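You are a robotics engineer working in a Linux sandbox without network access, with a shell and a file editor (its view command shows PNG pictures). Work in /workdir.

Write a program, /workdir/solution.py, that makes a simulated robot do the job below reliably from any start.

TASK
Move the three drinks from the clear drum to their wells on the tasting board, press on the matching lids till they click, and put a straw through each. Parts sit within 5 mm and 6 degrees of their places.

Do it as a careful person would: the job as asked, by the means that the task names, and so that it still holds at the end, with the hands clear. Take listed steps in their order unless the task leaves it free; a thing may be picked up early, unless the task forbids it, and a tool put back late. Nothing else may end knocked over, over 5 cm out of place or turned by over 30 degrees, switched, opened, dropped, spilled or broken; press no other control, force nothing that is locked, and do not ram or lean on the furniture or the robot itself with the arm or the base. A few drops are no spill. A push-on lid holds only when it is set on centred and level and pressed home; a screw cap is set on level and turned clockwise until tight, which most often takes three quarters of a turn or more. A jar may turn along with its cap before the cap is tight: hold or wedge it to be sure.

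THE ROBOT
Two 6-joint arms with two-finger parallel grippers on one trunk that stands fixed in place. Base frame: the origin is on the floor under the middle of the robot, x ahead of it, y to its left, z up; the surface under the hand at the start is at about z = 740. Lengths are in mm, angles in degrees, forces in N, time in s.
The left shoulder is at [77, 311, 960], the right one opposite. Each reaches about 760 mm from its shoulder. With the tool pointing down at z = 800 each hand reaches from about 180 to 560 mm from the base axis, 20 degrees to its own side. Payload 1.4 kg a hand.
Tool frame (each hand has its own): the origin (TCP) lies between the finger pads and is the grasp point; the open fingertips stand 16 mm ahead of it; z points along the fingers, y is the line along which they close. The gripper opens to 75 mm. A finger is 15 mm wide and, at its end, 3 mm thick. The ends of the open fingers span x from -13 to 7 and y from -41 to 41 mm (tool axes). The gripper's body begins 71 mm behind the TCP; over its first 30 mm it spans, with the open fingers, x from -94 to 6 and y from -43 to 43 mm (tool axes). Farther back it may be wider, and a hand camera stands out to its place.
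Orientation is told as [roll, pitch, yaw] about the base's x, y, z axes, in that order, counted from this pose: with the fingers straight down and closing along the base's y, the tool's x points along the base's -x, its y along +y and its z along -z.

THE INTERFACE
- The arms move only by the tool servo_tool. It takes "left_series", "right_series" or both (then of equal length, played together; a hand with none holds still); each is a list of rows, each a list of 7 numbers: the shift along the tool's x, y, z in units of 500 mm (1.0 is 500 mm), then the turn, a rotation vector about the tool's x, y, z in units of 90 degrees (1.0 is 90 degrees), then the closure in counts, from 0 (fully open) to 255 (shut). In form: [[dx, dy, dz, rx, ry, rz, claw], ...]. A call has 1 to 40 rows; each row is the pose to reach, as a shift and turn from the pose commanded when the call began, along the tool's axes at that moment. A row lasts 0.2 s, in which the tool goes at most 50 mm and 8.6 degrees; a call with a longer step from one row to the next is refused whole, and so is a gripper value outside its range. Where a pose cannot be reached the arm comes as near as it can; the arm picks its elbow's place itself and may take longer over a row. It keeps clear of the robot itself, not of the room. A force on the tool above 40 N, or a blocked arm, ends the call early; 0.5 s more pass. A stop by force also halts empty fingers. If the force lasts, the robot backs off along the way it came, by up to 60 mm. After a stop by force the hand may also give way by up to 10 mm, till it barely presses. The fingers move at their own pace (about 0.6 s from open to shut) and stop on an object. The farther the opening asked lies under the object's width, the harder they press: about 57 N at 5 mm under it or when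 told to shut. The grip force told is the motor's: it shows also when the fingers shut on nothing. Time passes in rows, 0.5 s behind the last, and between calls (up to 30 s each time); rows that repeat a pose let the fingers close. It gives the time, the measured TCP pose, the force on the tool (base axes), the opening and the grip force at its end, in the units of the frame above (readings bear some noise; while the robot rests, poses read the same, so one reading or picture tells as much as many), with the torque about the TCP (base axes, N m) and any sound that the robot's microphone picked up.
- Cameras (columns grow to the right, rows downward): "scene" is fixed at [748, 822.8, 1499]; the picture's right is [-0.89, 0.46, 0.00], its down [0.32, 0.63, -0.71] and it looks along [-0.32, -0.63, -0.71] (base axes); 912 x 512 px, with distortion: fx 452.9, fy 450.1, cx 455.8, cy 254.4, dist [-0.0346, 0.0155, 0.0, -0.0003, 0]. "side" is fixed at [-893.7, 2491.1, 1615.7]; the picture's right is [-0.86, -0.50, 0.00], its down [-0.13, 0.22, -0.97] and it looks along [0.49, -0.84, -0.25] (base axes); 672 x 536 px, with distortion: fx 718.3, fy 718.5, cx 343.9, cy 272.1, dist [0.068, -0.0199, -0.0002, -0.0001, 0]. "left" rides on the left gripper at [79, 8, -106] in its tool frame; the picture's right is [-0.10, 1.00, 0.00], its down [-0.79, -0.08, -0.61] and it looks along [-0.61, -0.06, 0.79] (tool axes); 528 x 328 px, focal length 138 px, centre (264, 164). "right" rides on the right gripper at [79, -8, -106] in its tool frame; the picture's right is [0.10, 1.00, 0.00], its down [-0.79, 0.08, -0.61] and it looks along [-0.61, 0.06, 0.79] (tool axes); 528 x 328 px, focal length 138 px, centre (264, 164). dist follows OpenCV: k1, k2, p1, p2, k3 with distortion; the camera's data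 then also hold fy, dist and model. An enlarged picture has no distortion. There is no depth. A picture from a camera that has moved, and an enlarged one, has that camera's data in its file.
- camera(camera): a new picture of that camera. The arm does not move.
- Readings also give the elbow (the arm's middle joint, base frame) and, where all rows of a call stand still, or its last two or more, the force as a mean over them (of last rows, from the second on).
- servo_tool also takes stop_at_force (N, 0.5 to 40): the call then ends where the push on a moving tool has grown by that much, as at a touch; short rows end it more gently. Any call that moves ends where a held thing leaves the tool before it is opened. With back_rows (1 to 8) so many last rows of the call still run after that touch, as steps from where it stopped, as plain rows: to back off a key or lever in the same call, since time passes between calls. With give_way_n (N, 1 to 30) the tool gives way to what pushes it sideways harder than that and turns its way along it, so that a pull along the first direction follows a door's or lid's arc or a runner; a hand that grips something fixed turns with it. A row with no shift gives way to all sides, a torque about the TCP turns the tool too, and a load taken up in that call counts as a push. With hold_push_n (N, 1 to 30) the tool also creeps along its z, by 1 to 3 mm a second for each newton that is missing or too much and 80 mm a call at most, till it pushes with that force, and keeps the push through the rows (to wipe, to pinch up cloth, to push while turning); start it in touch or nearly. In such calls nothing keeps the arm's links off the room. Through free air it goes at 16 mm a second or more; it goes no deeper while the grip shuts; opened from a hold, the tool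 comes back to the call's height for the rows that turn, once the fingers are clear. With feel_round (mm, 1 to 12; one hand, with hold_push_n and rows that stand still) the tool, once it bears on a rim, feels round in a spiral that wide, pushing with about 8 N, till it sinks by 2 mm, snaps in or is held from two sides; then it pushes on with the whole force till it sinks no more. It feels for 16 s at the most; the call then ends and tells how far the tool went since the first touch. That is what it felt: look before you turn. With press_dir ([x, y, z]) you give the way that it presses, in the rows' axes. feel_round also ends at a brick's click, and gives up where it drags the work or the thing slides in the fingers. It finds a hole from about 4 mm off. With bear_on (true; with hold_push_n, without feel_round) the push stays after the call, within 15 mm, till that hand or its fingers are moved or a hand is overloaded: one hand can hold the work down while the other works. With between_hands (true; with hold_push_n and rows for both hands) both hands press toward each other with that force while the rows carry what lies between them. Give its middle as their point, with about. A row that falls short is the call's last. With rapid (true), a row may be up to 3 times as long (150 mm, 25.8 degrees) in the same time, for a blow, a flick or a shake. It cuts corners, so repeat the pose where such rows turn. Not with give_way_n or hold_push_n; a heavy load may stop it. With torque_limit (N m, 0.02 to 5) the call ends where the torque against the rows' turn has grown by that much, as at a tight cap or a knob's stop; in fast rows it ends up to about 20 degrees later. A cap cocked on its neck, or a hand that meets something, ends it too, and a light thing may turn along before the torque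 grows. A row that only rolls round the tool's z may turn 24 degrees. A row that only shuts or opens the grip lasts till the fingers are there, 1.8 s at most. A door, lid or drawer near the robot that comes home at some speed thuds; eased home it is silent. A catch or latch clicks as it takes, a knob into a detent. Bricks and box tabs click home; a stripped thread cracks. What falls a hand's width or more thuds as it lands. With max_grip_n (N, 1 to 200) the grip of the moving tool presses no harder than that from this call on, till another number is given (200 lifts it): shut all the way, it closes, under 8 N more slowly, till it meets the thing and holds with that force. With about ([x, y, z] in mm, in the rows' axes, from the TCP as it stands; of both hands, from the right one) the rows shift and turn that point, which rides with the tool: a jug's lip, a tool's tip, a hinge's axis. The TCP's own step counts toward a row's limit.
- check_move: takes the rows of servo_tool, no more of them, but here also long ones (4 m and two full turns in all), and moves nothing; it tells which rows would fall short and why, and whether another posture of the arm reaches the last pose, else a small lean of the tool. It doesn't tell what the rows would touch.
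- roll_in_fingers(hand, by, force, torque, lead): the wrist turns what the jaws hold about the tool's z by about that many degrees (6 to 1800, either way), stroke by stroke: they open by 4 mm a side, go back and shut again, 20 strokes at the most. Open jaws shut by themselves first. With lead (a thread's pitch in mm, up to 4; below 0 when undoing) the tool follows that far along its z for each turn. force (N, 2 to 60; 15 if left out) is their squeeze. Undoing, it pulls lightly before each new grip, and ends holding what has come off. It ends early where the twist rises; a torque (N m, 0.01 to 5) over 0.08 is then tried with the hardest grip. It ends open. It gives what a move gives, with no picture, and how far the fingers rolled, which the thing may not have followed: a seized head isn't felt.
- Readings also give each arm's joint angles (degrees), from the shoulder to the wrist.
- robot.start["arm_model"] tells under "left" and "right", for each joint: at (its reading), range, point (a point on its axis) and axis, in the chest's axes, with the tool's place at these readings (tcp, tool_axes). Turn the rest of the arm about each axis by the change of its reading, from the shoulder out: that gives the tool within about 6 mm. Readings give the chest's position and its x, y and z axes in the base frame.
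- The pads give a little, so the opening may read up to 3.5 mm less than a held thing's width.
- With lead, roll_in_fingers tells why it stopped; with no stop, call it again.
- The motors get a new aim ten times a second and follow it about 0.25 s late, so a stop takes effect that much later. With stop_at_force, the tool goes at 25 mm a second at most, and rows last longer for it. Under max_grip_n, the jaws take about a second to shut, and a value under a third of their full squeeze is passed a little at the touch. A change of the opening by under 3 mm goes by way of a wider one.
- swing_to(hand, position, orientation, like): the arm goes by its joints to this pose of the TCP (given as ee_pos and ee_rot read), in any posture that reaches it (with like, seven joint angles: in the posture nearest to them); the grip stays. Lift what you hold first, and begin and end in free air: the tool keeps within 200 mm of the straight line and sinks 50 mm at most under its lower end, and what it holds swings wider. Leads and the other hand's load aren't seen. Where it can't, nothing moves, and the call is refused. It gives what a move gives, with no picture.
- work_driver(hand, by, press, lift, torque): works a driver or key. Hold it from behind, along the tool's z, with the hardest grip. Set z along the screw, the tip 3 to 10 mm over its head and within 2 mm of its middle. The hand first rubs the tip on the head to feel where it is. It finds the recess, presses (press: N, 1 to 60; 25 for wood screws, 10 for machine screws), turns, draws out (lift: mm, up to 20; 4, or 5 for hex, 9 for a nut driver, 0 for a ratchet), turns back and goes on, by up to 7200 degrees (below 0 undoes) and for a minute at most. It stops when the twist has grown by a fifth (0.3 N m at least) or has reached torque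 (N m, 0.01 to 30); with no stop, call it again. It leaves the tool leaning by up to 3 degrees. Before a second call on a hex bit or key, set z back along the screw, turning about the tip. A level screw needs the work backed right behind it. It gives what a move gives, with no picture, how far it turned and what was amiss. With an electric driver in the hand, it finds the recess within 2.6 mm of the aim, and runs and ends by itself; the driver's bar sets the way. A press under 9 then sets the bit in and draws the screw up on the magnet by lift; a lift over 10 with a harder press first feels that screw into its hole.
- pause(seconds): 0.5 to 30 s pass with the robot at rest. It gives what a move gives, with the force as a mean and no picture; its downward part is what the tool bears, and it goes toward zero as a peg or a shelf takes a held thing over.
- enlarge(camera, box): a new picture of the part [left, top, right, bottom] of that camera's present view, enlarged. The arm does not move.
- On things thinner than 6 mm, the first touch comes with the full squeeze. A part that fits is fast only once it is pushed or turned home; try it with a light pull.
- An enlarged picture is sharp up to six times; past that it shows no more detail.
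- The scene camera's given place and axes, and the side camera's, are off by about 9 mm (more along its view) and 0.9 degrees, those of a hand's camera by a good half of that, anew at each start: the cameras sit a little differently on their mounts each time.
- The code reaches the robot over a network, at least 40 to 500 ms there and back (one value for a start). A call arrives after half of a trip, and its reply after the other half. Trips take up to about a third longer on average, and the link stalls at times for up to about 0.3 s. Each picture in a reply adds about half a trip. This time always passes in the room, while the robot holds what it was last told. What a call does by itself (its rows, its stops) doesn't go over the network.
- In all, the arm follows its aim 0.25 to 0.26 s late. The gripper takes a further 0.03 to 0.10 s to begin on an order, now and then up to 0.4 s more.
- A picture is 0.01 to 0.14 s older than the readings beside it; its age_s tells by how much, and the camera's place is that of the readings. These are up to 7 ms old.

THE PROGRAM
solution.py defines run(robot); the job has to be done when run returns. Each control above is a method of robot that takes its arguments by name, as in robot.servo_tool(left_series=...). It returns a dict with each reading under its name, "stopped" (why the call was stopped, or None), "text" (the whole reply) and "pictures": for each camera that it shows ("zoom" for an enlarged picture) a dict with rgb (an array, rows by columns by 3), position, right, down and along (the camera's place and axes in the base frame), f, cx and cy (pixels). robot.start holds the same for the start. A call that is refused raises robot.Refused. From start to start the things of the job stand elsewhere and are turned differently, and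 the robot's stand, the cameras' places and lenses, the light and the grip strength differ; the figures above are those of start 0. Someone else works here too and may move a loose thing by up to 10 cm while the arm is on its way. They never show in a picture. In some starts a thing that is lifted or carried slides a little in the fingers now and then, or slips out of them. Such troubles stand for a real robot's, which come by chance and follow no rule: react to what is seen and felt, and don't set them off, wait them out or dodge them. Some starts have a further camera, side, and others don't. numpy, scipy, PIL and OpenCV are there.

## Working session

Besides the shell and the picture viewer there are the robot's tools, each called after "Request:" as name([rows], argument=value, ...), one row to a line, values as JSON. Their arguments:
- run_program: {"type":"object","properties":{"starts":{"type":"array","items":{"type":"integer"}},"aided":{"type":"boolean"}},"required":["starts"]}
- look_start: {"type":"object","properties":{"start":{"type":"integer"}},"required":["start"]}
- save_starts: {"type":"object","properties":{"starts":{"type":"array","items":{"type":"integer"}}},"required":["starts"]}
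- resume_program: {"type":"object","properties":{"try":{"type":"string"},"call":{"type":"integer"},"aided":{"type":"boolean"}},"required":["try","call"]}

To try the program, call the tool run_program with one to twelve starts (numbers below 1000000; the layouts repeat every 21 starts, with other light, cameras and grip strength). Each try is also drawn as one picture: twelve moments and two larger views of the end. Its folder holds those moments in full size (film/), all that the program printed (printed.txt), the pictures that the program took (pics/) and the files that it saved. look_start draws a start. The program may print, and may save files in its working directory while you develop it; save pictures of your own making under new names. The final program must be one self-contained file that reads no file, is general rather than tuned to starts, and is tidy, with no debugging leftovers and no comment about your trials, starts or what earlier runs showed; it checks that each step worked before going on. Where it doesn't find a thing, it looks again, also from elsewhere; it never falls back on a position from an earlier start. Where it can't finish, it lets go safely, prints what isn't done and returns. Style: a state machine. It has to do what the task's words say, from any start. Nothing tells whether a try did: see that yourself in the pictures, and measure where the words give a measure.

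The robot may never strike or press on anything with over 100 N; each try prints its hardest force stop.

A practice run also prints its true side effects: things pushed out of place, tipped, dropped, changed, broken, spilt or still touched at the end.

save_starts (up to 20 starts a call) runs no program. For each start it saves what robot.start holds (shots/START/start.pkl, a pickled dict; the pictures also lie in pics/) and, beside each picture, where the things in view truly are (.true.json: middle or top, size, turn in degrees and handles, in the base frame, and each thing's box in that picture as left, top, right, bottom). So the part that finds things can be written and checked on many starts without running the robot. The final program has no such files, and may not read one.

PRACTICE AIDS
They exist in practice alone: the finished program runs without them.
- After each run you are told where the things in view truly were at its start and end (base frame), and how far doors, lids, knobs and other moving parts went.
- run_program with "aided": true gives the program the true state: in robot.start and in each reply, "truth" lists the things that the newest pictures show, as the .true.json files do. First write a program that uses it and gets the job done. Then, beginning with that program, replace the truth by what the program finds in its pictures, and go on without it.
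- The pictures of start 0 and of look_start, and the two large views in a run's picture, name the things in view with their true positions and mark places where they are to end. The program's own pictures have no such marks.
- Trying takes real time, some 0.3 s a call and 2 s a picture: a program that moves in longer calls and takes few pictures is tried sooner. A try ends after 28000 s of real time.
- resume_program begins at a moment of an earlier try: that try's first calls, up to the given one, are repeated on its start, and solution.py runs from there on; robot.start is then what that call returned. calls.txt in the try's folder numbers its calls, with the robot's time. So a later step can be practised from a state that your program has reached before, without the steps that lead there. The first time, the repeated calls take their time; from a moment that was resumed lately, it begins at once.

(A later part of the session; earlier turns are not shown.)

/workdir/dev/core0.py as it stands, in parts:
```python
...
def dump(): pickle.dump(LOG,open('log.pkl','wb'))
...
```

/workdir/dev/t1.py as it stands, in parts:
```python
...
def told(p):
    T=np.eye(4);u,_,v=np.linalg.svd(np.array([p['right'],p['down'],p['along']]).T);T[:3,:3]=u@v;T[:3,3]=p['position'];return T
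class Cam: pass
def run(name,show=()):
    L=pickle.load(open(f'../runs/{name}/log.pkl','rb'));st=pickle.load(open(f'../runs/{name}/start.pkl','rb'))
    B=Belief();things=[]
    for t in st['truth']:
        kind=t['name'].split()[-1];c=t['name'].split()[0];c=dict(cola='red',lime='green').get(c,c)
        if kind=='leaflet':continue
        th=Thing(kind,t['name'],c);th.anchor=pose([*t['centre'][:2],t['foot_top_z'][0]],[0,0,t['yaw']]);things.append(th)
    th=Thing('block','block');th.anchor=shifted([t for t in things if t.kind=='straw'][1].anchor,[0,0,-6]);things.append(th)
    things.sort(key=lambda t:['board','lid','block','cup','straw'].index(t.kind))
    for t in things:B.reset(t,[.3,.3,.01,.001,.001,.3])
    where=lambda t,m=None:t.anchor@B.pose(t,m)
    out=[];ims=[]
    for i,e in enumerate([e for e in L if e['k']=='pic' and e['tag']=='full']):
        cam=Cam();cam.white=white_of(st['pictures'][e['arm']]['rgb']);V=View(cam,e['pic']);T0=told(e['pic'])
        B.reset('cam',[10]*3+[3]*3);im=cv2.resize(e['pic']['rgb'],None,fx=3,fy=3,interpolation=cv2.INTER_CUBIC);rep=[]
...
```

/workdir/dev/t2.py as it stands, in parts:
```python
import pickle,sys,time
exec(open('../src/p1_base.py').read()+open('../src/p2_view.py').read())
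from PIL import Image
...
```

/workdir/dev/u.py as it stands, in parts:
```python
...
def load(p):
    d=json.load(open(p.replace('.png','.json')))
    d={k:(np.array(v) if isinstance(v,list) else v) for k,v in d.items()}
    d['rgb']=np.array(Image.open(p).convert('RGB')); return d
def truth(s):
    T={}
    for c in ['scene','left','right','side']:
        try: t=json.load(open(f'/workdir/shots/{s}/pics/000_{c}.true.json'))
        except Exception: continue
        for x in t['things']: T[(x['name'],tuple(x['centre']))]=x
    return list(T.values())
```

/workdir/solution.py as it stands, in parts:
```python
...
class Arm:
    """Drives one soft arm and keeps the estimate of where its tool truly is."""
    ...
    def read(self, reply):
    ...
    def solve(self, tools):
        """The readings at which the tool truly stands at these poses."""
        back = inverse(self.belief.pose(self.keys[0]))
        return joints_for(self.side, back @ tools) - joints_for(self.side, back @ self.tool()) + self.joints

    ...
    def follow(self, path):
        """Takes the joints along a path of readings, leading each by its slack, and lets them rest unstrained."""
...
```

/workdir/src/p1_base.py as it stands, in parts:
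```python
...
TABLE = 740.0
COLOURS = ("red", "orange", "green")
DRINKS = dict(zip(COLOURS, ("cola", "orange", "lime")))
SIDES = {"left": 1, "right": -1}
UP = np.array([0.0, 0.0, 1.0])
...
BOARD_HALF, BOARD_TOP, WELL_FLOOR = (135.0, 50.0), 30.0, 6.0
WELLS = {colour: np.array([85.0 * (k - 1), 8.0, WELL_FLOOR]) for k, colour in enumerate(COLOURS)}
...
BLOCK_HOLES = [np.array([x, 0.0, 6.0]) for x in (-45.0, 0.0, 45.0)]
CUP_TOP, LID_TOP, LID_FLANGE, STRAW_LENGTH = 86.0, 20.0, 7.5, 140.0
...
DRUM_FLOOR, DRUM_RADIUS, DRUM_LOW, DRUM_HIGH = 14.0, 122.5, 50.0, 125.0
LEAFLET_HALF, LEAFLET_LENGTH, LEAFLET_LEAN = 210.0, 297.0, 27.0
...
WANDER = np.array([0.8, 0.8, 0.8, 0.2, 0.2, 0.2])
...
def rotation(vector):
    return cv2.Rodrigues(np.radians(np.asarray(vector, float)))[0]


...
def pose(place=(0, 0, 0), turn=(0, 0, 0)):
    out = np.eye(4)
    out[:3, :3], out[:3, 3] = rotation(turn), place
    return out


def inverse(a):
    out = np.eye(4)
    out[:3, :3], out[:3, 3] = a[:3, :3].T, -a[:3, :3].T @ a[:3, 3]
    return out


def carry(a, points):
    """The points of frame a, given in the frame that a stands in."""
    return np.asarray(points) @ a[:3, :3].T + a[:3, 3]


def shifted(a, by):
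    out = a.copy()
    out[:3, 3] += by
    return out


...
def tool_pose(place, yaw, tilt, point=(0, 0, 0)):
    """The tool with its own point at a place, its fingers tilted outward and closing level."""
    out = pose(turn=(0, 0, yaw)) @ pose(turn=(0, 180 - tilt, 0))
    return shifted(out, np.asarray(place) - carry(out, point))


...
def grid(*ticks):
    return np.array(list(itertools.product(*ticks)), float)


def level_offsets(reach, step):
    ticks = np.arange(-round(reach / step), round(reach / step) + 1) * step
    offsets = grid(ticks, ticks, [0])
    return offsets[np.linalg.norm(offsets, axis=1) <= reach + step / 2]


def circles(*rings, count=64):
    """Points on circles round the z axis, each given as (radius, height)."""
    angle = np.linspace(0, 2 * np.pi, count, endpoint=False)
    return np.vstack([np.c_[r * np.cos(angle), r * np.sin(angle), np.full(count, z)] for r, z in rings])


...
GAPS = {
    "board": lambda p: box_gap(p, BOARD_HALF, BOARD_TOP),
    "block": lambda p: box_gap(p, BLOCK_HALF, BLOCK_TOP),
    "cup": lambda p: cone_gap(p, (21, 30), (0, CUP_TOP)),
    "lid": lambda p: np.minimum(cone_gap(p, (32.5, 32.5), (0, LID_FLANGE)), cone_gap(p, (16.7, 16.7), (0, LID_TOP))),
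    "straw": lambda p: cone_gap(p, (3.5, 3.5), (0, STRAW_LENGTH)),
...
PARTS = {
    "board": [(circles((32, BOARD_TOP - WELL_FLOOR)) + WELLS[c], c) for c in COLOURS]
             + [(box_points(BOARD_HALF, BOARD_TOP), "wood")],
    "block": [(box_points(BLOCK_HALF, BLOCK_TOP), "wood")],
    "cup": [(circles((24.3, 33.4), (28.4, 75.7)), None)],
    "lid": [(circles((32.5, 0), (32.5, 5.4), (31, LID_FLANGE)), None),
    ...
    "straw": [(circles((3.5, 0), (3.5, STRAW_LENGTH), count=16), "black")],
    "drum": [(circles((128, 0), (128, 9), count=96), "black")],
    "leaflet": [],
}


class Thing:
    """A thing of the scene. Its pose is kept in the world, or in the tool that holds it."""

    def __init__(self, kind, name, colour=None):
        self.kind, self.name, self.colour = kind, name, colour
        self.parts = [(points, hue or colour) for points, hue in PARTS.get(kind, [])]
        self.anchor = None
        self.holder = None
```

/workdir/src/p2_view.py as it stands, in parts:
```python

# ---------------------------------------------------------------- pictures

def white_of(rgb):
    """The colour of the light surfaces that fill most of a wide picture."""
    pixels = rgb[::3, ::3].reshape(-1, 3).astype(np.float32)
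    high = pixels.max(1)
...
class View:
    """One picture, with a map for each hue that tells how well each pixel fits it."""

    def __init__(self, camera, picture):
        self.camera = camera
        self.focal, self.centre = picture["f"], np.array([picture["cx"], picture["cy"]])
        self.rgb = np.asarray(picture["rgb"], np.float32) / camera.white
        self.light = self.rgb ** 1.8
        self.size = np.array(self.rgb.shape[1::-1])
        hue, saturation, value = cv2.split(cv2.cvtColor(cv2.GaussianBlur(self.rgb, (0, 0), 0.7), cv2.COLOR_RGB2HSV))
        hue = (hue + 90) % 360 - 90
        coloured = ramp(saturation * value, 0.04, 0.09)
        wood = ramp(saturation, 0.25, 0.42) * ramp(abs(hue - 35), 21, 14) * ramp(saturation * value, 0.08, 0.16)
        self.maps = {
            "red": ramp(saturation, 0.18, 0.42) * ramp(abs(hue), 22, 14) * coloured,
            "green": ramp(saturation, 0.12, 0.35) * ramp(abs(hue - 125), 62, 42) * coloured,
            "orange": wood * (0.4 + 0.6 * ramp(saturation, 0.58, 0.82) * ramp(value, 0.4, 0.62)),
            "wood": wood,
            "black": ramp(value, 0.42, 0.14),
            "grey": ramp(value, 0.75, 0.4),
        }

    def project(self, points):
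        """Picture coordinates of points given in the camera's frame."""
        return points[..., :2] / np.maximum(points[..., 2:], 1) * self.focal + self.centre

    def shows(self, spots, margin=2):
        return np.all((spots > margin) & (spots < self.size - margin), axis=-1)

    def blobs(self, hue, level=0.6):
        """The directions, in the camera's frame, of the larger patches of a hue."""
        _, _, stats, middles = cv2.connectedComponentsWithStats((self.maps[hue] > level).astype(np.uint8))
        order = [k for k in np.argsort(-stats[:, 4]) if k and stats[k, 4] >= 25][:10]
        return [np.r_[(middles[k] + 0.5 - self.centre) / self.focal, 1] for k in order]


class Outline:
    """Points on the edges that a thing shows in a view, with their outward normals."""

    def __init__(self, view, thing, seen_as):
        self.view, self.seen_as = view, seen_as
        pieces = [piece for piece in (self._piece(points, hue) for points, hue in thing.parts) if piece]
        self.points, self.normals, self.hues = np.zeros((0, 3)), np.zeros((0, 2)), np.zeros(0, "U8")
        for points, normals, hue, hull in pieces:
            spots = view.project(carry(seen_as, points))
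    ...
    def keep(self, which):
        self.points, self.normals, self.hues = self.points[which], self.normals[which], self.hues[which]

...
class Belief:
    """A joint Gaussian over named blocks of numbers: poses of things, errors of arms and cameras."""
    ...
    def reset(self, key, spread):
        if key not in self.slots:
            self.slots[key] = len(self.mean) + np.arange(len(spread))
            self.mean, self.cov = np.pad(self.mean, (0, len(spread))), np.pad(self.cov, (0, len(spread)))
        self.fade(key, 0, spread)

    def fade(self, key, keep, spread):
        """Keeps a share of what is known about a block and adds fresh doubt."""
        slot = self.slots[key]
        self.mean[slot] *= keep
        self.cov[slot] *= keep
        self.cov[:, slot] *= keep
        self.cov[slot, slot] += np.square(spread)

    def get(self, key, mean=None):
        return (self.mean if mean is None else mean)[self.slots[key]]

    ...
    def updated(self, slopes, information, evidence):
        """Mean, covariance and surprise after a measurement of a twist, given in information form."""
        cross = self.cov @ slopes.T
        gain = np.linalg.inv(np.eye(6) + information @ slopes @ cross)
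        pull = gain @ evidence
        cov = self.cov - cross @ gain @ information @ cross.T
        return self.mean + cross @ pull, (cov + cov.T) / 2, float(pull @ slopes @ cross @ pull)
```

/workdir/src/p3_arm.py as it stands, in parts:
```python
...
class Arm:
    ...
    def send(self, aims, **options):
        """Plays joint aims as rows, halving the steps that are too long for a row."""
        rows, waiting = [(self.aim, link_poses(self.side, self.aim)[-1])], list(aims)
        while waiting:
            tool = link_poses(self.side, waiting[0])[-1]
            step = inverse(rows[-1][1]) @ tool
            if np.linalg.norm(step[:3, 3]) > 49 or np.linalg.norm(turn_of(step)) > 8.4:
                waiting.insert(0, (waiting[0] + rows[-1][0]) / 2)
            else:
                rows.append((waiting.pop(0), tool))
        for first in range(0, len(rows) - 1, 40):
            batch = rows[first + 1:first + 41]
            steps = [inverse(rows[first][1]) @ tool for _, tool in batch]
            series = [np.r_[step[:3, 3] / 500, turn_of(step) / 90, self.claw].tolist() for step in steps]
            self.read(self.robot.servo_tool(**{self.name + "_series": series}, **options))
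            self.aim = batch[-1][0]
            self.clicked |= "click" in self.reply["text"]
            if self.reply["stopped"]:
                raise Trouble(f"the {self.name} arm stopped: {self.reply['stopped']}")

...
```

```bash
cd /workdir && python3 - <<'E'
s=open('src/p1_base.py').read()
a=s.index('class Thing:')
s=s[:a].rstrip()+'''
# Points that show a hue (weight above 0) or lack it (below 0) from any side, and the turns to try.
PRINTS = {"red": [(183, 88), (397, 41), (318, 72), (181, 208), (305, 226), (263, 42)],
          "green": [(240, 107), (321, 41), (373, 92), (242, 228), (381, 225), (186, 42)],
          "wood": [(211, 98), (345, 82), (211, 218), (342, 226), (75, 115), (200, 245)]}
MARKS = {
    "board": [(circles((28.5, BOARD_TOP - WELL_FLOOR), count=6) + WELLS[c], c, 0.4) for c in ("red", "green")]
             + [(grid((-126, -42, 42, 126), (-41, 41), [BOARD_TOP]), "wood", 0.5),
                (grid((-100, 0, 100), (-75, 75), [15]), "wood", -0.5)],
    "block": [(grid((-62, -22, 22, 62), (-18, 18), [45]), "wood", 0.6),
              (np.vstack([grid((-45, 45), (-55, 55), [25]), grid((-100, 100), [0], [25])]), "wood", -0.6),
              (grid((-45, 0, 45), [0], (90, 130)), "grey", 0.5),
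              (grid((-67, -22, 22, 67), [0], [120]), "grey", -0.5)],
    "cup": [(circles((24, 42), (26, 68), count=10), None, 1.3), (circles((46, 55), count=10), None, -1.3)],
    "lid": [(circles((12, LID_TOP), (28, 6), (29, 4), count=10), None, 1), (circles((41, 3), count=10), None, -1)],
    "straw": [(grid([0], [0], (70, 100, 130)), "grey", 1), (circles((14, 110), count=6), "grey", -1)],
    "drum": [(circles((127, 6), count=40), "grey", 2), (circles((141, 2), (112, DRUM_FLOOR), count=40), "grey", -2)],
    "leaflet": [(np.array([(0, LEAFLET_HALF - u, LEAFLET_LENGTH - v) for u, v in spots]) @ rotation((0, -LEAFLET_LEAN, 0)),
                 hue, 0.4) for hue, spots in PRINTS.items()],
}
TURNS = {"board": np.arange(0, 360, 6), "block": np.arange(-180, 0, 7.5), "leaflet": np.arange(-75, 76, 3)}
# The height at which a loose part is gripped, and the point of the tool that goes there.
GRIP_HEIGHT = {"cup": CUP_TOP, "lid": 15.0, "straw": 127.0}
GRIP_POINT = {"cup": (-4, 0, -6), "lid": (2, 0, 10), "straw": (-1, 0, 4)}


def fingertip(opening, side):
    """The corners of a finger's end, in the tool's frame."""
    corners = [(6.5, 14, 2.6), (5.9, 15.4, 2.6), (4.5, 16, 2.6), (-5, 16, 2.6), (-6.5, 15, 2.6), (6.5, -8, 6.6), (-26, -8, 5.7)]
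    return np.array([(x, side * (opening / 2 + y), z) for x, z, thick in corners for y in (0.1, thick)])


def hand_balls(opening):
    """Balls (x, y, z, radius) that fill the hand, in the tool's frame. The last four are its camera."""
    balls = []
    for z in (14.5, 9, 3, -3, -10, -18, -27, -37, -48, -60):
        radius = np.interp(z, (-52, -8, 16), (12, 3.3, 1.3))
        back = np.interp(z, (-48, -36, -24, -8, 16), (-96, -59, -42, -26, -6.5))
        for x in np.linspace(back + radius, 6.5 - radius, 3 if z > 5 else 5):
            balls += [(x, side * (opening / 2 + radius), z, radius) for side in (-1, 1)]
    balls += [(x, y, -81, 18) for x in (-79, -56, -32, -9) for y in (-36, -12, 12, 36)]
    balls += [(-45, 0, z, 33) for z in (-115, -145, -175)]
    balls += [(-70, -43, -170, 42), (-95, 0, -170, 42), (-70, 43, -170, 42)]
    return np.array(balls + [(0, 0, -120, 14), (28, 0, -120, 14), (56, 0, -120, 16), (88, 0, -120, 30)])


class Thing:
    """A thing of the scene. Its pose is kept in the world, or in the tool that holds it."""

    def __init__(self, kind, name, colour=None):
        self.kind, self.name, self.colour = kind, name, colour
        self.parts = [(points, hue or colour) for points, hue in PARTS.get(kind, [])]
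        self.marks = [(points, hue or colour, weight) for points, hue, weight in MARKS.get(kind, [])]
        self.pivot = UP * GRIP_HEIGHT.get(kind, 0)
        self.anchor = None
        self.holder = None
'''
open('src/p1_base.py','w').write(s)
s=open('src/p2_view.py').read()
a=s.index('    def blobs(');b=s.index('class Outline:')
s=s[:a]+'''    def votes(self, thing, origin, size, turns, taken):
        """How well the thing's marks fit on a grid of places that begins at origin, for each turn."""
        back = inverse(self.stance())
        lens = np.array([(self.focal, 0, self.centre[0] - 0.5), (0, self.focal, self.centre[1] - 0.5), (0, 0, 1)])
        out = np.zeros((len(turns), *size), np.float32)
        for points, hue, weight in thing.marks:
            image = self.maps[hue].copy()
            for corners, other in taken:
                corners = carry(back, corners)
                if (other == hue or {other, hue} == {"wood", "orange"}) and corners[:, 2].min() > 20:
                    cv2.fillConvexPoly(image, cv2.convexHull(self.project(corners).astype(np.int32)), 0)
            image *= weight / len(points)
            for layer, turn in zip(out, turns):
                for point in carry(back, carry(pose(origin, UP * turn), points)):
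                    warp = lens @ np.c_[back[:3, 1] * CELL, back[:3, 0] * CELL, point]
                    layer += cv2.warpPerspective(image, warp, size[::-1], flags=cv2.INTER_LINEAR | cv2.WARP_INVERSE_MAP)
        return np.maximum(out, 0)


'''+s[b:]
s=s.replace('''    def __init__(self, camera, picture):
        self.camera = camera
''','''    def __init__(self, camera, picture, balls):
        self.camera, self.stance, self.balls = camera, camera.stance(), balls
''').replace('''# ---------------------------------------------------------------- pictures
''','''# ---------------------------------------------------------------- pictures

CELL = 4.0

''')
open('src/p2_view.py','w').write(s)
E
cat > src/p4_scene.py <<'E'


# ---------------------------------------------------------------- the scene

def frame_of(place, right, down, along):
    left, _, back = np.linalg.svd(np.array([right, down, along]).T)
    out = pose(place)
    out[:3, :3] = left @ back
    return out


class Camera:
    """A camera in the room or on a hand, with the estimate of how it truly sits."""

    def __init__(self, robot, name, belief, arm=None):
        picture = robot.start["pictures"][name]
        self.name, self.belief, self.arm = name, belief, arm
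        self.white = white_of(picture["rgb"])
        self.size = np.array(picture["rgb"].shape[1::-1], float)
        self.focal, self.centre = picture["f"], np.array([picture["cx"], picture["cy"]])
        self.mount = frame_of(*(picture[key] for key in ("position", "right", "down", "along")))
        if arm:
            self.mount = inverse(arm.links[-1]) @ self.mount
        self.keys = [self, *(arm.keys if arm else [])]
        belief.reset(self, [4, 4, 7, 0.5, 0.5, 0.5] if arm else [9, 9, 16, 0.8, 0.8, 0.8])

    def stance(self):
        """A function that gives, from the belief's mean, the true pose of the camera as it stands now."""
        tool = self.arm.stance() if self.arm else lambda mean: np.eye(4)
        return lambda mean=None: tool(mean) @ self.mount @ self.belief.pose(self, mean)

    def box_round(self, points):
        """The part of the picture that holds these points of the world."""
        seen = carry(inverse(self.stance()()), points)
        spots = np.clip(seen[:, :2] / np.maximum(seen[:, 2:], 20) * self.focal + self.centre, 0, self.size)
        half = self.size / 2 * np.clip(((np.ptp(spots, axis=0) + 18) / self.size).max(), 1 / 6, 1)
        middle = np.clip((spots.min(0) + spots.max(0)) / 2, half, self.size - half)
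        return np.r_[middle - half, middle + half].round().tolist()


class Scene:
    """Finds the things on the table and keeps track of them, of the arms and of the cameras."""

    def __init__(self, robot):
        self.robot, self.belief = robot, Belief()
        self.arms = [Arm(robot, name, self.belief) for name in SIDES]
        self.cameras = {arm: Camera(robot, arm.name, self.belief, arm) for arm in self.arms}
        self.overhead = Camera(robot, "scene", self.belief)
        self.board, self.block, self.leaflet, self.drum = (Thing(kind, kind) for kind in ("board", "block", "leaflet", "drum"))
        self.cups = {colour: Thing("cup", DRINKS[colour] + " cup", colour) for colour in COLOURS}
        self.lids = {colour: Thing("lid", colour + " lid", colour) for colour in COLOURS}
        self.straws = [Thing("straw", "straw") for _ in BLOCK_HOLES]
        plainest = ("green", "red", "orange")
        self.things = [self.board, self.block, *map(self.lids.get, plainest), self.leaflet,
                       *map(self.cups.get, plainest), self.drum, *self.straws]
        self.fingers = {arm: Thing("fingers", "fingers") for arm in self.arms}
        for arm, fingers in self.fingers.items():
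            self.put(fingers, arm.tool(), np.zeros(6), arm)

    def put(self, thing, place, spread, holder=None):
        thing.holder, thing.anchor = holder, inverse(holder.tool()) @ place if holder else place
        self.belief.reset(thing, spread)

    def where(self, thing, mean=None):
        out = thing.anchor @ shifted(self.belief.pose(thing, mean), thing.pivot) @ pose(-thing.pivot)
        return thing.holder.stance()(mean) @ out if thing.holder else out

    def known(self, *but):
        return [thing for thing in self.things if thing.anchor is not None and thing not in but]

    def gap(self, thing, points):
        return GAPS[thing.kind](carry(inverse(self.where(thing)), points))

    def view(self, camera, points=None, picture=None):
        """A view of the camera, enlarged on some points if they are given."""
        if picture is None:
            box = [0, 0, *camera.size.tolist()] if points is None else camera.box_round(points)
            picture = self.robot.enlarge(camera=camera.name, box=box)["pictures"]["zoom"]
        balls = []
        for arm in self.arms:
            local = hand_balls(arm.opening)
            if arm is camera.arm:
                local = local[:-4]
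            else:
                ends = carry(inverse(arm.links[-1]), arm.links[:5, :3, 3])
                local = np.vstack([local, np.c_[np.linspace(ends[:-1], ends[1:], 6).reshape(-1, 3), np.full(24, 45)]])
            balls.append((arm.stance(), local))
        return View(camera, picture, balls)

    def in_sight(self, view, thing, points):
        """Which points of a thing are hidden neither by the robot nor by another thing."""
        rays = view.stance()[:3, 3] - points
        lengths = np.linalg.norm(rays, axis=1, keepdims=True)
        rays /= lengths
        free = np.ones(len(points), bool)
        for tool, balls in view.balls if thing.kind != "fingers" else []:
            offsets = carry(tool(), balls[:, :3]) - points[:, None]
            along = np.clip(np.einsum("pbk,pk->pb", offsets, rays), 0, lengths)
            free &= (np.linalg.norm(offsets - along[..., None] * rays[:, None], axis=-1) > balls[:, 3] + 2.5).all(1)
        steps = points[:, None] + rays[:, None] * np.minimum(np.arange(2, 240, 4.0), lengths)[..., None]
        for other in self.known(thing, self.drum):
            free &= (self.gap(other, steps) > 1.5).all(1)
        return free

    def relation(self, view, thing):
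        """The thing's pose in the view's camera as a function of the belief, and the blocks it rests on."""
        keys = [thing, *view.camera.keys, *(thing.holder.keys if thing.holder else [])]
        return (lambda mean: inverse(view.stance(mean)) @ self.where(thing, mean)), keys

    def doubt(self, relation, keys):
        """The standard deviation, across the line of sight, of a place that a camera sees."""
        place = relation(self.belief.mean)[:3, 3]
        slopes = self.belief.slopes(relation, self.belief.mean, keys)
        moves = np.cross(slopes[:3].T + np.cross(slopes[3:].T, place), place / np.linalg.norm(place))
        return np.sqrt(np.linalg.eigvalsh(moves.T @ self.belief.cov @ moves)[-1])

    def fit(self, view, thing):
        """Fits the thing's outline in a view. Tells whether it is there, or None where the view cannot tell."""
        relation, keys = self.relation(view, thing)

        def outline_at(mean):
            out = Outline(view, thing, relation(mean))
            out.keep(view.shows(out.spots(), 4))
            out.keep(self.in_sight(view, thing, carry(self.where(thing), out.points)))
            return out if len(out.points) >= (45 if thing is self.board else 18 if thing.kind == "straw" else 28) else None

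        mean = self.belief.mean
        outline = outline_at(mean)
        if outline is None or outline.scale < (0.55 if thing.kind == "straw" else 0.25):
            return None
        reach = np.clip(3 * self.doubt(relation, keys) + 2, 4, 50)
        offsets = level_offsets(reach, 1.2 if thing.kind == "fingers" else 2.2)
        sight = carry(outline.seen_as, outline.points).mean(0)
        shifts = offsets @ np.linalg.svd(sight[None])[2][::-1]
        scores = outline.scores(shifts, 1.2 if thing.kind == "fingers" else 2.5)
        best = np.argmax(scores * (1 - 0.3 * (offsets ** 2).sum(1) / reach ** 2))
        if scores[best] < 0.13:
            return False
        shift, noise = shifts[best], np.hypot(0.3, 0.12 * outline.scale)
        for span in (4, 2, 1.5):
            edges, found = outline.edges(shift, max(2, span * outline.scale))
            slopes = self.belief.slopes(relation, mean, keys)
            for softness in (20 if span == 4 else 4, 3, 1.5):
                seen = carry(relation(mean), outline.points)
                misses = ((edges - view.project(seen)) * outline.normals).sum(1)
                pulls = np.c_[outline.normals, -(outline.normals * seen[:, :2]).sum(1) / seen[:, 2]] * view.focal / seen[:, 2:]
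                rows = np.c_[pulls, np.cross(seen, pulls)]
                weights = found / (1 + (misses / noise / softness) ** 2) / noise ** 2 / 6
                information = rows.T @ (rows * weights[:, None])
                evidence = rows.T @ (weights * misses) + information @ slopes @ (mean - self.belief.mean)
                mean, cov, surprise = self.belief.updated(slopes, information, evidence)
            outline, shift = outline_at(mean) or outline, np.zeros(3)
        share = np.mean(found & (abs(misses) < 3 * noise))
        self.note(view, thing, outline, edges, found & (abs(misses) < 3 * noise), scores[best], share, surprise)  #DEV
        if share < 0.55 or surprise > 45:
            return False
        self.belief.mean, self.belief.cov = mean, cov
        return True

    def discover(self, thing, views, near=None):
        """Seeks a thing all over the table, or near a place, and takes it as found if the views agree."""
        origin, size = (np.array([130, -720, TABLE]), (200, 380)) if near is None else (np.r_[near[:2] - 140, TABLE], (70, 70))
        places = origin + CELL * grid(range(size[0]), range(size[1]), [0]).reshape(*size, 3)
        others = self.known(thing)
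        taken = [(carry(self.where(other), points), hue) for other in others for points, hue in other.parts]
        turns = TURNS.get(thing.kind, [0])
        total = np.zeros((len(turns), *size), np.float32)
        for view in views:
            middle = pose(places.mean((0, 1)))
            blur = 2 * self.doubt(lambda mean: inverse(view.stance(mean)) @ middle, view.camera.keys)
            disc = cv2.getStructuringElement(cv2.MORPH_ELLIPSE, (2 * int(min(blur, 36) / CELL) + 3,) * 2)
            votes = view.votes(thing, origin + UP * (7 if thing.kind == "cup" else 0), size, turns, taken)
            total += np.array([cv2.dilate(layer, disc) ** 2 + 0.2 * layer ** 2 for layer in votes])
        for other in others:
            if other is not self.drum and thing is not self.drum and not other.holder:
                total *= self.gap(other, places + 5 * UP) > 12
        before = thing.anchor, thing.holder, self.belief.copy()
        for _ in range(4):
            turn, *cell = np.unravel_index(total.argmax(), total.shape)
            place = places[tuple(cell)]
            self.note_peak(thing, place, turns[turn], total.max())  #DEV
            if total.max() < 0.1:
                break
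            if self.confirm(thing, pose(place, UP * turns[turn]), views, total.max()):
                return True
            thing.anchor, thing.holder = before[:2]
            self.belief.restore(before[2])
            total *= np.linalg.norm(places - place, axis=-1) > 35
        return False

    def confirm(self, thing, place, views, votes):
        """Sets a thing down at a place in the belief and tells whether the views bear that out."""
        if thing is self.drum:
            place[:3, :3] = (self.where(self.block) @ pose(turn=90 * UP))[:3, :3]
        if not thing.parts:
            self.put(thing, place, np.zeros(6))
            return votes > 0.3
        self.put(thing, shifted(place, UP * 7 * (thing.kind == "cup")),
                 [10, 10, 7 if thing.kind == "cup" else 0.3, 0.1, 0.1, 4 if thing.kind in TURNS else 0])
        seen = []
        for view in views:
            self.loosen(view.camera)
            seen.append(self.fit(view, thing))
        self.note_seen(thing, seen)  #DEV
        return seen.count(True) >= max(1 + (len(views) > 3), seen.count(False))

    def loosen(self, camera):
        """Makes room for what differs from one picture of a camera to another."""
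        if camera.arm:
            self.belief.fade(camera.arm.keys[-1], 0, WANDER)
        else:
            self.belief.fade(camera, 1, [0.3, 0.3, 0.3, 0.01, 0.01, 0.01])

    def calibrate(self, arm):
        """Finds from the fingertips how the camera sits on the hand."""
        fingers = self.fingers[arm]
        fingers.parts = [(fingertip(arm.opening, side), "grey") for side in (-1, 1)]
        tips = np.vstack([points for points, _ in fingers.parts])
        self.belief.reset(fingers, [0.15] * 3 + [0.3] * 3)
        return self.fit(self.view(self.cameras[arm], carry(arm.tool(), tips * 1.3)), fingers)
E
python3 - <<'E'
s=open('/workdir/src/p2_view.py').read()
s=s.replace('''    def get(self, key''','''    def copy(self):
        return self.mean.copy(), self.cov.copy(), dict(self.slots)

    def restore(self, saved):
        self.mean, self.cov, self.slots = (part.copy() for part in saved)

    def get(self, key''')
open('/workdir/src/p2_view.py','w').write(s)
s=open('/workdir/src/p1_base.py').read()
s=s.replace('''    "drum": [(circles((128, 0), (128, 9), count=96), "black")],
    "leaflet": [],
''','')
open('/workdir/src/p1_base.py','w').write(s)
s=open('/workdir/src/p4_scene.py').read()
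s=s.replace('''            out.keep(view.shows(out.spots(), 4))
''','''            out.keep(view.shows(out.spots(), 4) & (out.points[:, 2] > -6.5))
''')
open('/workdir/src/p4_scene.py','w').write(s)
E
cat > dev/x2.py <<'E'

import pickle
def run(robot):
    LOG=[]
    class Rec:
        start=robot.start
        def __getattr__(s,k):
            def f(**kw):
                r=getattr(robot,k)(**kw);LOG.append((k,kw,r));return r
            return f
    Scene.note=lambda *a:None
    S=Scene(Rec())
    def go(a,T):
        q=a.solve(T);n=int(np.ceil(abs(q-a.joints).max()/5));q0=a.joints
        a.follow([q0+(q-q0)*k/n for k in range(1,n+1)])
    park=lambda a:go(a,tool_pose((260,420*a.side,1050),0,20))
    for a in S.arms: park(a);S.view(S.cameras[a]);S.calibrate(a)
    S.view(S.overhead,grid((150,850),(-550,650),(740,900)))
    for a in S.arms:
        go(a,tool_pose((340,120*a.side,1050),-10*a.side,30));S.view(S.cameras[a]);S.calibrate(a);park(a)
    pickle.dump((robot.start,LOG),open('log.pkl','wb'))
E
cat src/p[1-4]*.py dev/x2.py > solution.py
cat > dev/s1.py <<'E'
import pickle,sys,time,glob
exec(''.join(open(f).read() for f in sorted(glob.glob('/workdir/src/p[1-4]*.py'))))
sys.path.insert(0,'/workdir/dev');import u
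Scene.note=lambda *a:None
Scene.note_peak=lambda s,t,p,turn,v:print('   ',t.name,p[:2],turn,round(float(v),2),end=' ')
Scene.note_seen=lambda s,t,seen:print(seen,end='')
for s in map(int,sys.argv[1:]):
    st=pickle.load(open(f'/workdir/shots/{s}/start.pkl','rb'))
    class R: start=st
    S=Scene(R);V=[S.view(c,picture=st['pictures'][c.name]) for c in (S.overhead,*S.cameras.values())]
    for t in S.things[:-3]:
        t0=time.time();ok=S.discover(t,V);print(ok,S.where(t)[:3,3] if ok else '',round(time.time()-t0,1))
E
python3 dev/s1.py 0 7
```

```text
    board [530. 168.] 180 2.27 [True, False, True]True [531.24 168.29 740.02] 2.8
    block [ 506. -136.] -90.0 1.89 [True, False, True]True [ 500.48 -139.6   739.9 ] 1.0
    green lid [ 382. -160.] 0 2.11 [True, False, True]True [ 382.45 -159.82  739.87] 0.2
    red lid [322. 212.] 0 0.67 [False, False, False]    red lid [322. 248.] 0 0.58 [False, False, False]    red lid [298. 184.] 0 0.53 [False, False, False]    red lid [350. 272.] 0 0.47 [False, False, False]False  0.5
    orange lid [434. -52.] 0 1.93 [True, False, True]True [432.96 -53.59 739.95] 0.2
    leaflet [694.  92.] 0 0.66 True [694.  92. 740.] 1.4
    lime cup [450. 408.] 0 1.28 [True, True, True]True [449.32 401.1  755.06] 0.2
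    cola cup [326. 224.] 0 1.52 [True, True, True]True [323.98 222.34 739.5 ] 0.2
    orange cup [538. 576.] 0 0.87 [True, True, True]True [534.36 573.74 737.64] 0.2
    drum [462. 436.] 0 3.15 True [462. 436. 740.] 0.2
    board [410.  48.] 276 1.86 [True, True, True]True [424.16  38.39 740.  ] 2.9
    block [ 438. -184.] -90.0 2.44 [True, True, True]True [ 436.59 -182.05  739.94] 1.0
    green lid [ 534. -172.] 0 3.27 [True, True, True]True [ 535.6  -172.43  740.  ] 0.2
    red lid [ 334. -316.] 0 2.92 [None, True, True]True [ 332.85 -316.74  739.91] 0.2
    orange lid [274.  36.] 0 3.05 [True, True, True]True [275.2   37.1  739.94] 0.2
    leaflet [550. 124.] -3 1.95 True [550. 124. 740.] 1.4
    lime cup [322. 224.] 0 1.28 [True, True, True]True [318.95 227.51 740.21] 0.2
    cola cup [386. 408.] 0 1.38 [True, True, None]True [386.2  407.4  753.52] 0.2
    orange cup [418. 544.] 0 1.15 [True, True, None]True [416.22 539.99 741.22] 0.2
    drum [398. 388.] 0 3.27 True [398. 388. 740.] 0.2
```

Request:
run_program(starts=[0,1,3,4,9,11,15,17])

```text
start 0: the program ran to its end; ended at 28 s after 15 calls; force stops 0; side effects: none; picture: runs/012_start0/film.png
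truly, at the start (base frame, mm): tasting board middle [508.0, 176.0, 755.0], turned -178.0 degrees; cola taster cup middle [309.0, 227.0, 783.0], turned 50.0 degrees; black steel straw middle [480.0, -85.0, 816.0], turned -90.0 degrees; orange taster cup middle [521.0, 579.0, 783.0], turned -58.0 degrees; black steel straw middle [480.0, -130.0, 816.0], turned -90.0 degrees; lime taster cup middle [435.0, 405.0, 797.0], turned 63.0 degrees; black steel straw middle [480.0, -175.0, 816.0], turned -90.0 degrees; red taster lid middle [470.0, -240.0, 750.0], turned -49.0 degrees; orange taster lid middle [414.0, -45.0, 750.0], turned 154.0 degrees; green taster lid middle [363.0, -150.0, 750.0], turned -88.0 degrees
truly, at the end (base frame, mm): tasting board middle [508.0, 176.0, 755.0], turned -178.0 degrees; cola taster cup middle [309.0, 227.0, 783.0], turned 50.0 degrees; black steel straw middle [480.0, -85.0, 816.0], turned -90.0 degrees; orange taster cup middle [521.0, 579.0, 783.0], turned -58.0 degrees; black steel straw middle [480.0, -130.0, 816.0], turned -90.0 degrees; lime taster cup middle [435.0, 405.0, 797.0], turned 63.0 degrees; black steel straw middle [480.0, -175.0, 816.0], turned -90.0 degrees; red taster lid middle [470.0, -240.0, 750.0], turned -49.0 degrees; orange taster lid middle [414.0, -45.0, 750.0], turned 154.0 degrees; green taster lid middle [363.0, -150.0, 750.0], turned -88.0 degrees

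start 1: the program crashed; ended at 9 s after 4 calls; force stops 0; side effects: none; picture: runs/012_start1/film.png
truly, at the start (base frame, mm): tasting board middle [462.0, 239.0, 755.0], turned -164.0 degrees; cola taster cup middle [514.0, 494.0, 797.0], turned -126.0 degrees; black steel straw middle [480.0, -35.0, 816.0], turned -90.0 degrees; orange taster cup middle [318.0, 388.0, 783.0], turned -30.0 degrees; black steel straw middle [480.0, -80.0, 816.0], turned -90.0 degrees; lime taster cup middle [395.0, 537.0, 797.0], turned 21.0 degrees; black steel straw middle [480.0, -125.0, 816.0], turned -90.0 degrees; red taster lid middle [673.0, -58.0, 750.0], turned -156.0 degrees; orange taster lid middle [399.0, 10.0, 750.0], turned 93.0 degrees; green taster lid middle [376.0, -106.0, 750.0], turned -82.0 degrees
truly, at the end (base frame, mm): tasting board middle [462.0, 239.0, 755.0], turned -164.0 degrees; cola taster cup middle [514.0, 494.0, 797.0], turned -126.0 degrees; black steel straw middle [480.0, -35.0, 816.0], turned -90.0 degrees; orange taster cup middle [318.0, 388.0, 783.0], turned -30.0 degrees; black steel straw middle [480.0, -80.0, 816.0], turned -90.0 degrees; lime taster cup middle [395.0, 537.0, 797.0], turned 21.0 degrees; black steel straw middle [480.0, -125.0, 816.0], turned -90.0 degrees; red taster lid middle [673.0, -58.0, 750.0], turned -156.0 degrees; orange taster lid middle [399.0, 10.0, 750.0], turned 93.0 degrees; green taster lid middle [376.0, -106.0, 750.0], turned -82.0 degrees
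Traceback (most recent call last):
  File "solution.py", line 799, in run
    for a in S.arms: park(a);S.view(S.cameras[a]);S.calibrate(a)
                     ~~~~^^^
  File "solution.py", line 798, in <lambda>
    park=lambda a:go(a,tool_pose((260,420*a.side,1050),0,20))
                  ~~^^^^^^^^^^^^^^^^^^^^^^^^^^^^^^^^^^^^^^^^^
  File "solution.py", line 797, in go
    a.follow([q0+(q-q0)*k/n for k in range(1,n+1)])
    ~~~~~~~~^^^^^^^^^^^^^^^^^^^^^^^^^^^^^^^^^^^^^^^
  File "solution.py", line 545, in follow
    self.send([*aims, aims[-1], aims[-1], last + middle])
    ~~~~~~~~~^^^^^^^^^^^^^^^^^^^^^^^^^^^^^^^^^^^^^^^^^^^^
  File "solution.py", line 531, in send
    raise Trouble(f"the {self.name} arm stopped: {self.reply['stopped']}")
<run_path>.Trouble: the right arm stopped: stopped in row 17 (right hand): the arm was blocked; the commanded pose is now the measured one

start 3: the program ran to its end; ended at 28 s after 15 calls; force stops 0; side effects: none; picture: runs/012_start3/film.png
truly, at the start (base frame, mm): tasting board middle [576.0, -283.0, 755.0], turned 42.0 degrees; cola taster cup middle [761.0, 95.0, 797.0], turned 123.0 degrees; black steel straw middle [385.0, -364.0, 816.0], turned -135.0 degrees; orange taster cup middle [537.0, 37.0, 783.0], turned 12.0 degrees; black steel straw middle [354.0, -396.0, 816.0], turned -135.0 degrees; lime taster cup middle [491.0, -47.0, 783.0], turned 125.0 degrees; black steel straw middle [322.0, -428.0, 816.0], turned -135.0 degrees; red taster lid middle [274.0, -379.0, 750.0], turned -108.0 degrees; orange taster lid middle [382.0, -285.0, 750.0], turned 135.0 degrees; green taster lid middle [229.0, -493.0, 750.0], turned -71.0 degrees
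truly, at the end (base frame, mm): tasting board middle [576.0, -283.0, 755.0], turned 42.0 degrees; cola taster cup middle [761.0, 95.0, 797.0], turned 123.0 degrees; black steel straw middle [385.0, -364.0, 816.0], turned -135.0 degrees; orange taster cup middle [537.0, 37.0, 783.0], turned 12.0 degrees; black steel straw middle [354.0, -396.0, 816.0], turned -135.0 degrees; lime taster cup middle [491.0, -47.0, 783.0], turned 125.0 degrees; black steel straw middle [322.0, -428.0, 816.0], turned -135.0 degrees; red taster lid middle [274.0, -379.0, 750.0], turned -108.0 degrees; orange taster lid middle [382.0, -285.0, 750.0], turned 135.0 degrees; green taster lid middle [229.0, -493.0, 750.0], turned -71.0 degrees

start 4: the program ran to its end; ended at 28 s after 15 calls; force stops 0; side effects: none; picture: runs/012_start4/film.png
truly, at the start (base frame, mm): tasting board middle [456.0, 164.0, 755.0], turned -109.0 degrees; cola taster cup middle [428.0, 497.0, 797.0], turned 122.0 degrees; black steel straw middle [530.0, -85.0, 816.0], turned -90.0 degrees; orange taster cup middle [538.0, 431.0, 797.0], turned 57.0 degrees; black steel straw middle [530.0, -130.0, 816.0], turned -90.0 degrees; lime taster cup middle [623.0, 238.0, 783.0], turned -94.0 degrees; black steel straw middle [530.0, -175.0, 816.0], turned -90.0 degrees; red taster lid middle [474.0, -214.0, 750.0], turned -92.0 degrees; orange taster lid middle [381.0, -231.0, 750.0], turned 38.0 degrees; green taster lid middle [435.0, -116.0, 750.0], turned -88.0 degrees
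truly, at the end (base frame, mm): tasting board middle [456.0, 164.0, 755.0], turned -109.0 degrees; cola taster cup middle [428.0, 497.0, 797.0], turned 122.0 degrees; black steel straw middle [530.0, -85.0, 816.0], turned -90.0 degrees; orange taster cup middle [538.0, 431.0, 797.0], turned 57.0 degrees; black steel straw middle [530.0, -130.0, 816.0], turned -90.0 degrees; lime taster cup middle [623.0, 238.0, 783.0], turned -94.0 degrees; black steel straw middle [530.0, -175.0, 816.0], turned -90.0 degrees; red taster lid middle [474.0, -214.0, 750.0], turned -92.0 degrees; orange taster lid middle [381.0, -231.0, 750.0], turned 38.0 degrees; green taster lid middle [435.0, -116.0, 750.0], turned -88.0 degrees

start 9: the program ran to its end; ended at 31 s after 15 calls; force stops 0; side effects: none; picture: runs/012_start9/film.png
truly, at the start (base frame, mm): tasting board middle [442.0, 128.0, 755.0], turned 152.0 degrees; cola taster cup middle [413.0, 301.0, 797.0], turned -9.0 degrees; black steel straw middle [480.0, -135.0, 816.0], turned -90.0 degrees; orange taster cup middle [571.0, 298.0, 783.0], turned 77.0 degrees; black steel straw middle [480.0, -180.0, 816.0], turned -90.0 degrees; lime taster cup middle [312.0, 314.0, 783.0], turned -24.0 degrees; black steel straw middle [480.0, -225.0, 816.0], turned -90.0 degrees; red taster lid middle [408.0, -342.0, 750.0], turned -122.0 degrees; orange taster lid middle [568.0, -228.0, 750.0], turned 48.0 degrees; green taster lid middle [537.0, -45.0, 750.0], turned -50.0 degrees
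truly, at the end (base frame, mm): tasting board middle [442.0, 128.0, 755.0], turned 152.0 degrees; cola taster cup middle [413.0, 301.0, 797.0], turned -9.0 degrees; black steel straw middle [480.0, -135.0, 816.0], turned -90.0 degrees; orange taster cup middle [571.0, 298.0, 783.0], turned 77.0 degrees; black steel straw middle [480.0, -180.0, 816.0], turned -90.0 degrees; lime taster cup middle [312.0, 314.0, 783.0], turned -24.0 degrees; black steel straw middle [480.0, -225.0, 816.0], turned -90.0 degrees; red taster lid middle [408.0, -342.0, 750.0], turned -122.0 degrees; orange taster lid middle [568.0, -228.0, 750.0], turned 48.0 degrees; green taster lid middle [537.0, -45.0, 750.0], turned -50.0 degrees

start 11: the program ran to its end; ended at 24 s after 15 calls; force stops 0; side effects: none; picture: runs/012_start11/film.png
truly, at the start (base frame, mm): tasting board middle [437.0, 60.0, 755.0], turned 172.0 degrees; cola taster cup middle [411.0, 368.0, 797.0], turned -47.0 degrees; black steel straw middle [480.0, -85.0, 816.0], turned -90.0 degrees; orange taster cup middle [517.0, 580.0, 783.0], turned -158.0 degrees; black steel straw middle [480.0, -130.0, 816.0], turned -90.0 degrees; lime taster cup middle [371.0, 232.0, 783.0], turned -60.0 degrees; black steel straw middle [480.0, -175.0, 816.0], turned -90.0 degrees; red taster lid middle [361.0, -241.0, 750.0], turned -15.0 degrees; orange taster lid middle [525.0, -268.0, 750.0], turned -127.0 degrees; green taster lid middle [595.0, -115.0, 750.0], turned -26.0 degrees
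truly, at the end (base frame, mm): tasting board middle [437.0, 60.0, 755.0], turned 172.0 degrees; cola taster cup middle [411.0, 368.0, 797.0], turned -47.0 degrees; black steel straw middle [480.0, -85.0, 816.0], turned -90.0 degrees; orange taster cup middle [517.0, 580.0, 783.0], turned -158.0 degrees; black steel straw middle [480.0, -130.0, 816.0], turned -90.0 degrees; lime taster cup middle [371.0, 232.0, 783.0], turned -60.0 degrees; black steel straw middle [480.0, -175.0, 816.0], turned -90.0 degrees; red taster lid middle [361.0, -241.0, 750.0], turned -15.0 degrees; orange taster lid middle [525.0, -268.0, 750.0], turned -127.0 degrees; green taster lid middle [595.0, -115.0, 750.0], turned -26.0 degrees

start 15: the program ran to its end; ended at 27 s after 15 calls; force stops 0; side effects: none; picture: runs/012_start15/film.png
truly, at the start (base frame, mm): tasting board middle [354.0, 67.0, 755.0], turned 90.0 degrees; cola taster cup middle [241.0, 212.0, 783.0], turned -67.0 degrees; black steel straw middle [380.0, -135.0, 816.0], turned -90.0 degrees; orange taster cup middle [384.0, 348.0, 797.0], turned 99.0 degrees; black steel straw middle [380.0, -180.0, 816.0], turned -90.0 degrees; lime taster cup middle [301.0, 402.0, 797.0], turned -176.0 degrees; black steel straw middle [380.0, -225.0, 816.0], turned -90.0 degrees; red taster lid middle [242.0, -44.0, 750.0], turned -156.0 degrees; orange taster lid middle [470.0, -147.0, 750.0], turned 98.0 degrees; green taster lid middle [356.0, -312.0, 750.0], turned -136.0 degrees; tasting leaflet middle [571.0, 139.0, 873.0], turned -101.0 degrees
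truly, at the end (base frame, mm): tasting board middle [354.0, 67.0, 755.0], turned 90.0 degrees; cola taster cup middle [241.0, 212.0, 783.0], turned -67.0 degrees; black steel straw middle [380.0, -135.0, 816.0], turned -90.0 degrees; orange taster cup middle [384.0, 348.0, 797.0], turned 99.0 degrees; black steel straw middle [380.0, -180.0, 816.0], turned -90.0 degrees; lime taster cup middle [301.0, 402.0, 797.0], turned -176.0 degrees; black steel straw middle [380.0, -225.0, 816.0], turned -90.0 degrees; red taster lid middle [242.0, -44.0, 750.0], turned -156.0 degrees; orange taster lid middle [470.0, -147.0, 750.0], turned 98.0 degrees; green taster lid middle [356.0, -312.0, 750.0], turned -136.0 degrees

start 17: the program ran to its end; ended at 25 s after 15 calls; force stops 0; side effects: none; picture: runs/012_start17/film.png
truly, at the start (base frame, mm): tasting board middle [550.0, -225.0, 755.0], turned -131.0 degrees; cola taster cup middle [557.0, 4.0, 783.0], turned -120.0 degrees; black steel straw middle [385.0, -364.0, 816.0], turned -135.0 degrees; orange taster cup middle [744.0, -44.0, 797.0], turned 135.0 degrees; black steel straw middle [354.0, -396.0, 816.0], turned -135.0 degrees; lime taster cup middle [701.0, 38.0, 797.0], turned -138.0 degrees; black steel straw middle [322.0, -428.0, 816.0], turned -135.0 degrees; red taster lid middle [444.0, -448.0, 750.0], turned -71.0 degrees; orange taster lid middle [452.0, -94.0, 750.0], turned 142.0 degrees; green taster lid middle [226.0, -389.0, 750.0], turned -109.0 degrees; tasting leaflet middle [727.0, -392.0, 873.0], turned -133.0 degrees
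truly, at the end (base frame, mm): tasting board middle [550.0, -225.0, 755.0], turned -131.0 degrees; cola taster cup middle [557.0, 4.0, 783.0], turned -120.0 degrees; black steel straw middle [385.0, -364.0, 816.0], turned -135.0 degrees; orange taster cup middle [744.0, -44.0, 797.0], turned 135.0 degrees; black steel straw middle [354.0, -396.0, 816.0], turned -135.0 degrees; lime taster cup middle [701.0, 38.0, 797.0], turned -138.0 degrees; black steel straw middle [322.0, -428.0, 816.0], turned -135.0 degrees; red taster lid middle [444.0, -448.0, 750.0], turned -71.0 degrees; orange taster lid middle [452.0, -94.0, 750.0], turned 142.0 degrees; green taster lid middle [226.0, -389.0, 750.0], turned -109.0 degrees
```

```bash
cd /workdir && cat > dev/hooks.py <<'E'
import pickle,sys,time,glob
from PIL import Image
np.set_printoptions(precision=1,suppress=True,linewidth=190)
NOTES=[]
def _note(s,view,thing,outline,edges,inl,score,share,surprise): NOTES.append((view,thing,edges,inl,score,share,surprise,outline.scale))
Scene.note=_note
def draw(view,k=2):
    im=cv2.resize(np.clip(view.rgb*view.camera.white,0,255).astype(np.uint8),None,fx=k,fy=k,interpolation=cv2.INTER_CUBIC)
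    for v,t,E,inl,sc,sh,su,scale in NOTES:
        if v is view:
            for p,g in zip(E,inl):cv2.circle(im,(int(p[0]*k),int(p[1]*k)),1,(0,0,255) if g else (255,0,255),-1)
            cv2.putText(im,f'{sc:.2f} {sh:.2f} {su:.0f}',tuple((E.min(0)*k).astype(int).tolist()),0,.45,(0,120,255),1)
    return im
def stack(ims,cols,out='/workdir/pics/a.png'):
    h=max(i.shape[0] for i in ims);w=max(i.shape[1] for i in ims);ims=[np.pad(i,((0,h-i.shape[0]),(0,w-i.shape[1]),(0,0))) for i in ims]
    ims+=[ims[0]*0]*(-len(ims)%cols);Image.fromarray(np.vstack([np.hstack(ims[i:i+cols]) for i in range(0,len(ims),cols)])).save(out)
E
cat > dev/s2.py <<'E'
import glob
exec(''.join(open(f).read() for f in sorted(glob.glob('/workdir/src/p[1-4]*.py')))+open('/workdir/dev/hooks.py').read())
sys.path.insert(0,'/workdir/dev');import u
OUT=[]
Scene.note_peak=lambda s,t,p,turn,v:OUT.append(f'{v:.1f}')
Scene.note_seen=lambda s,t,seen:OUT.append(''.join({True:'+',False:'-',None:'.'}[x] for x in seen))
for s in map(int,sys.argv[1:]):
    st,LOG=pickle.load(open(f'/workdir/runs/012_start{s}/log.pkl','rb'))
    class R:
        start=st
        def __getattr__(s,k): return lambda **kw:LOG.pop(0)[2]
    S=Scene(R());V=[S.view(c,picture=st['pictures'][c.name]) for c in S.cameras.values()];cal=[]
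    def go(a):
        while LOG and LOG[0][0]=='servo_tool' and a.name+'_series' in LOG[0][1]: a.read(LOG.pop(0)[2])
    for a in S.arms: go(a);V.append(S.view(S.cameras[a]));cal.append(S.calibrate(a))
    V.insert(0,S.view(S.overhead,grid((150,850),(-550,650),(740,900))))
    for a in S.arms: go(a);V.append(S.view(S.cameras[a]));cal.append(S.calibrate(a));go(a)
    print(s,cal,[S.belief.get(c)[:3] for c in S.cameras.values()]);T={t['name'].replace('taster ','').replace('tasting ',''):t for t in u.truth(s)};rep=[]
    for t in S.things[:-3]:
        OUT.clear();ok=S.discover(t,V);rep.append((t,ok,' '.join(OUT)))
    print('   ',' | '.join(f"{t.name} {o} "+('LOST' if not ok else str(S.where(t)[:3,3]-(np.r_[T[t.name]['centre'][:2],T[t.name]['foot_top_z'][0]] if t.name in T else 0))) for t,ok,o in rep))
stack([draw(v,1.5 if v.camera.arm else .87) for v in V[:1]+V[2:]],2)
E
python3 dev/s2.py 1 3 4 9 11 15 17 0
```

```text
Traceback (most recent call last):
  File "/workdir/dev/s2.py", line 8, in <module>
    st,LOG=pickle.load(open(f'/workdir/runs/012_start{s}/log.pkl','rb'))
                       ~~~~^^^^^^^^^^^^^^^^^^^^^^^^^^^^^^^^^^^^^^^^^^^^
FileNotFoundError: [Errno 2] No such file or directory: '/workdir/runs/012_start1/log.pkl'
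```

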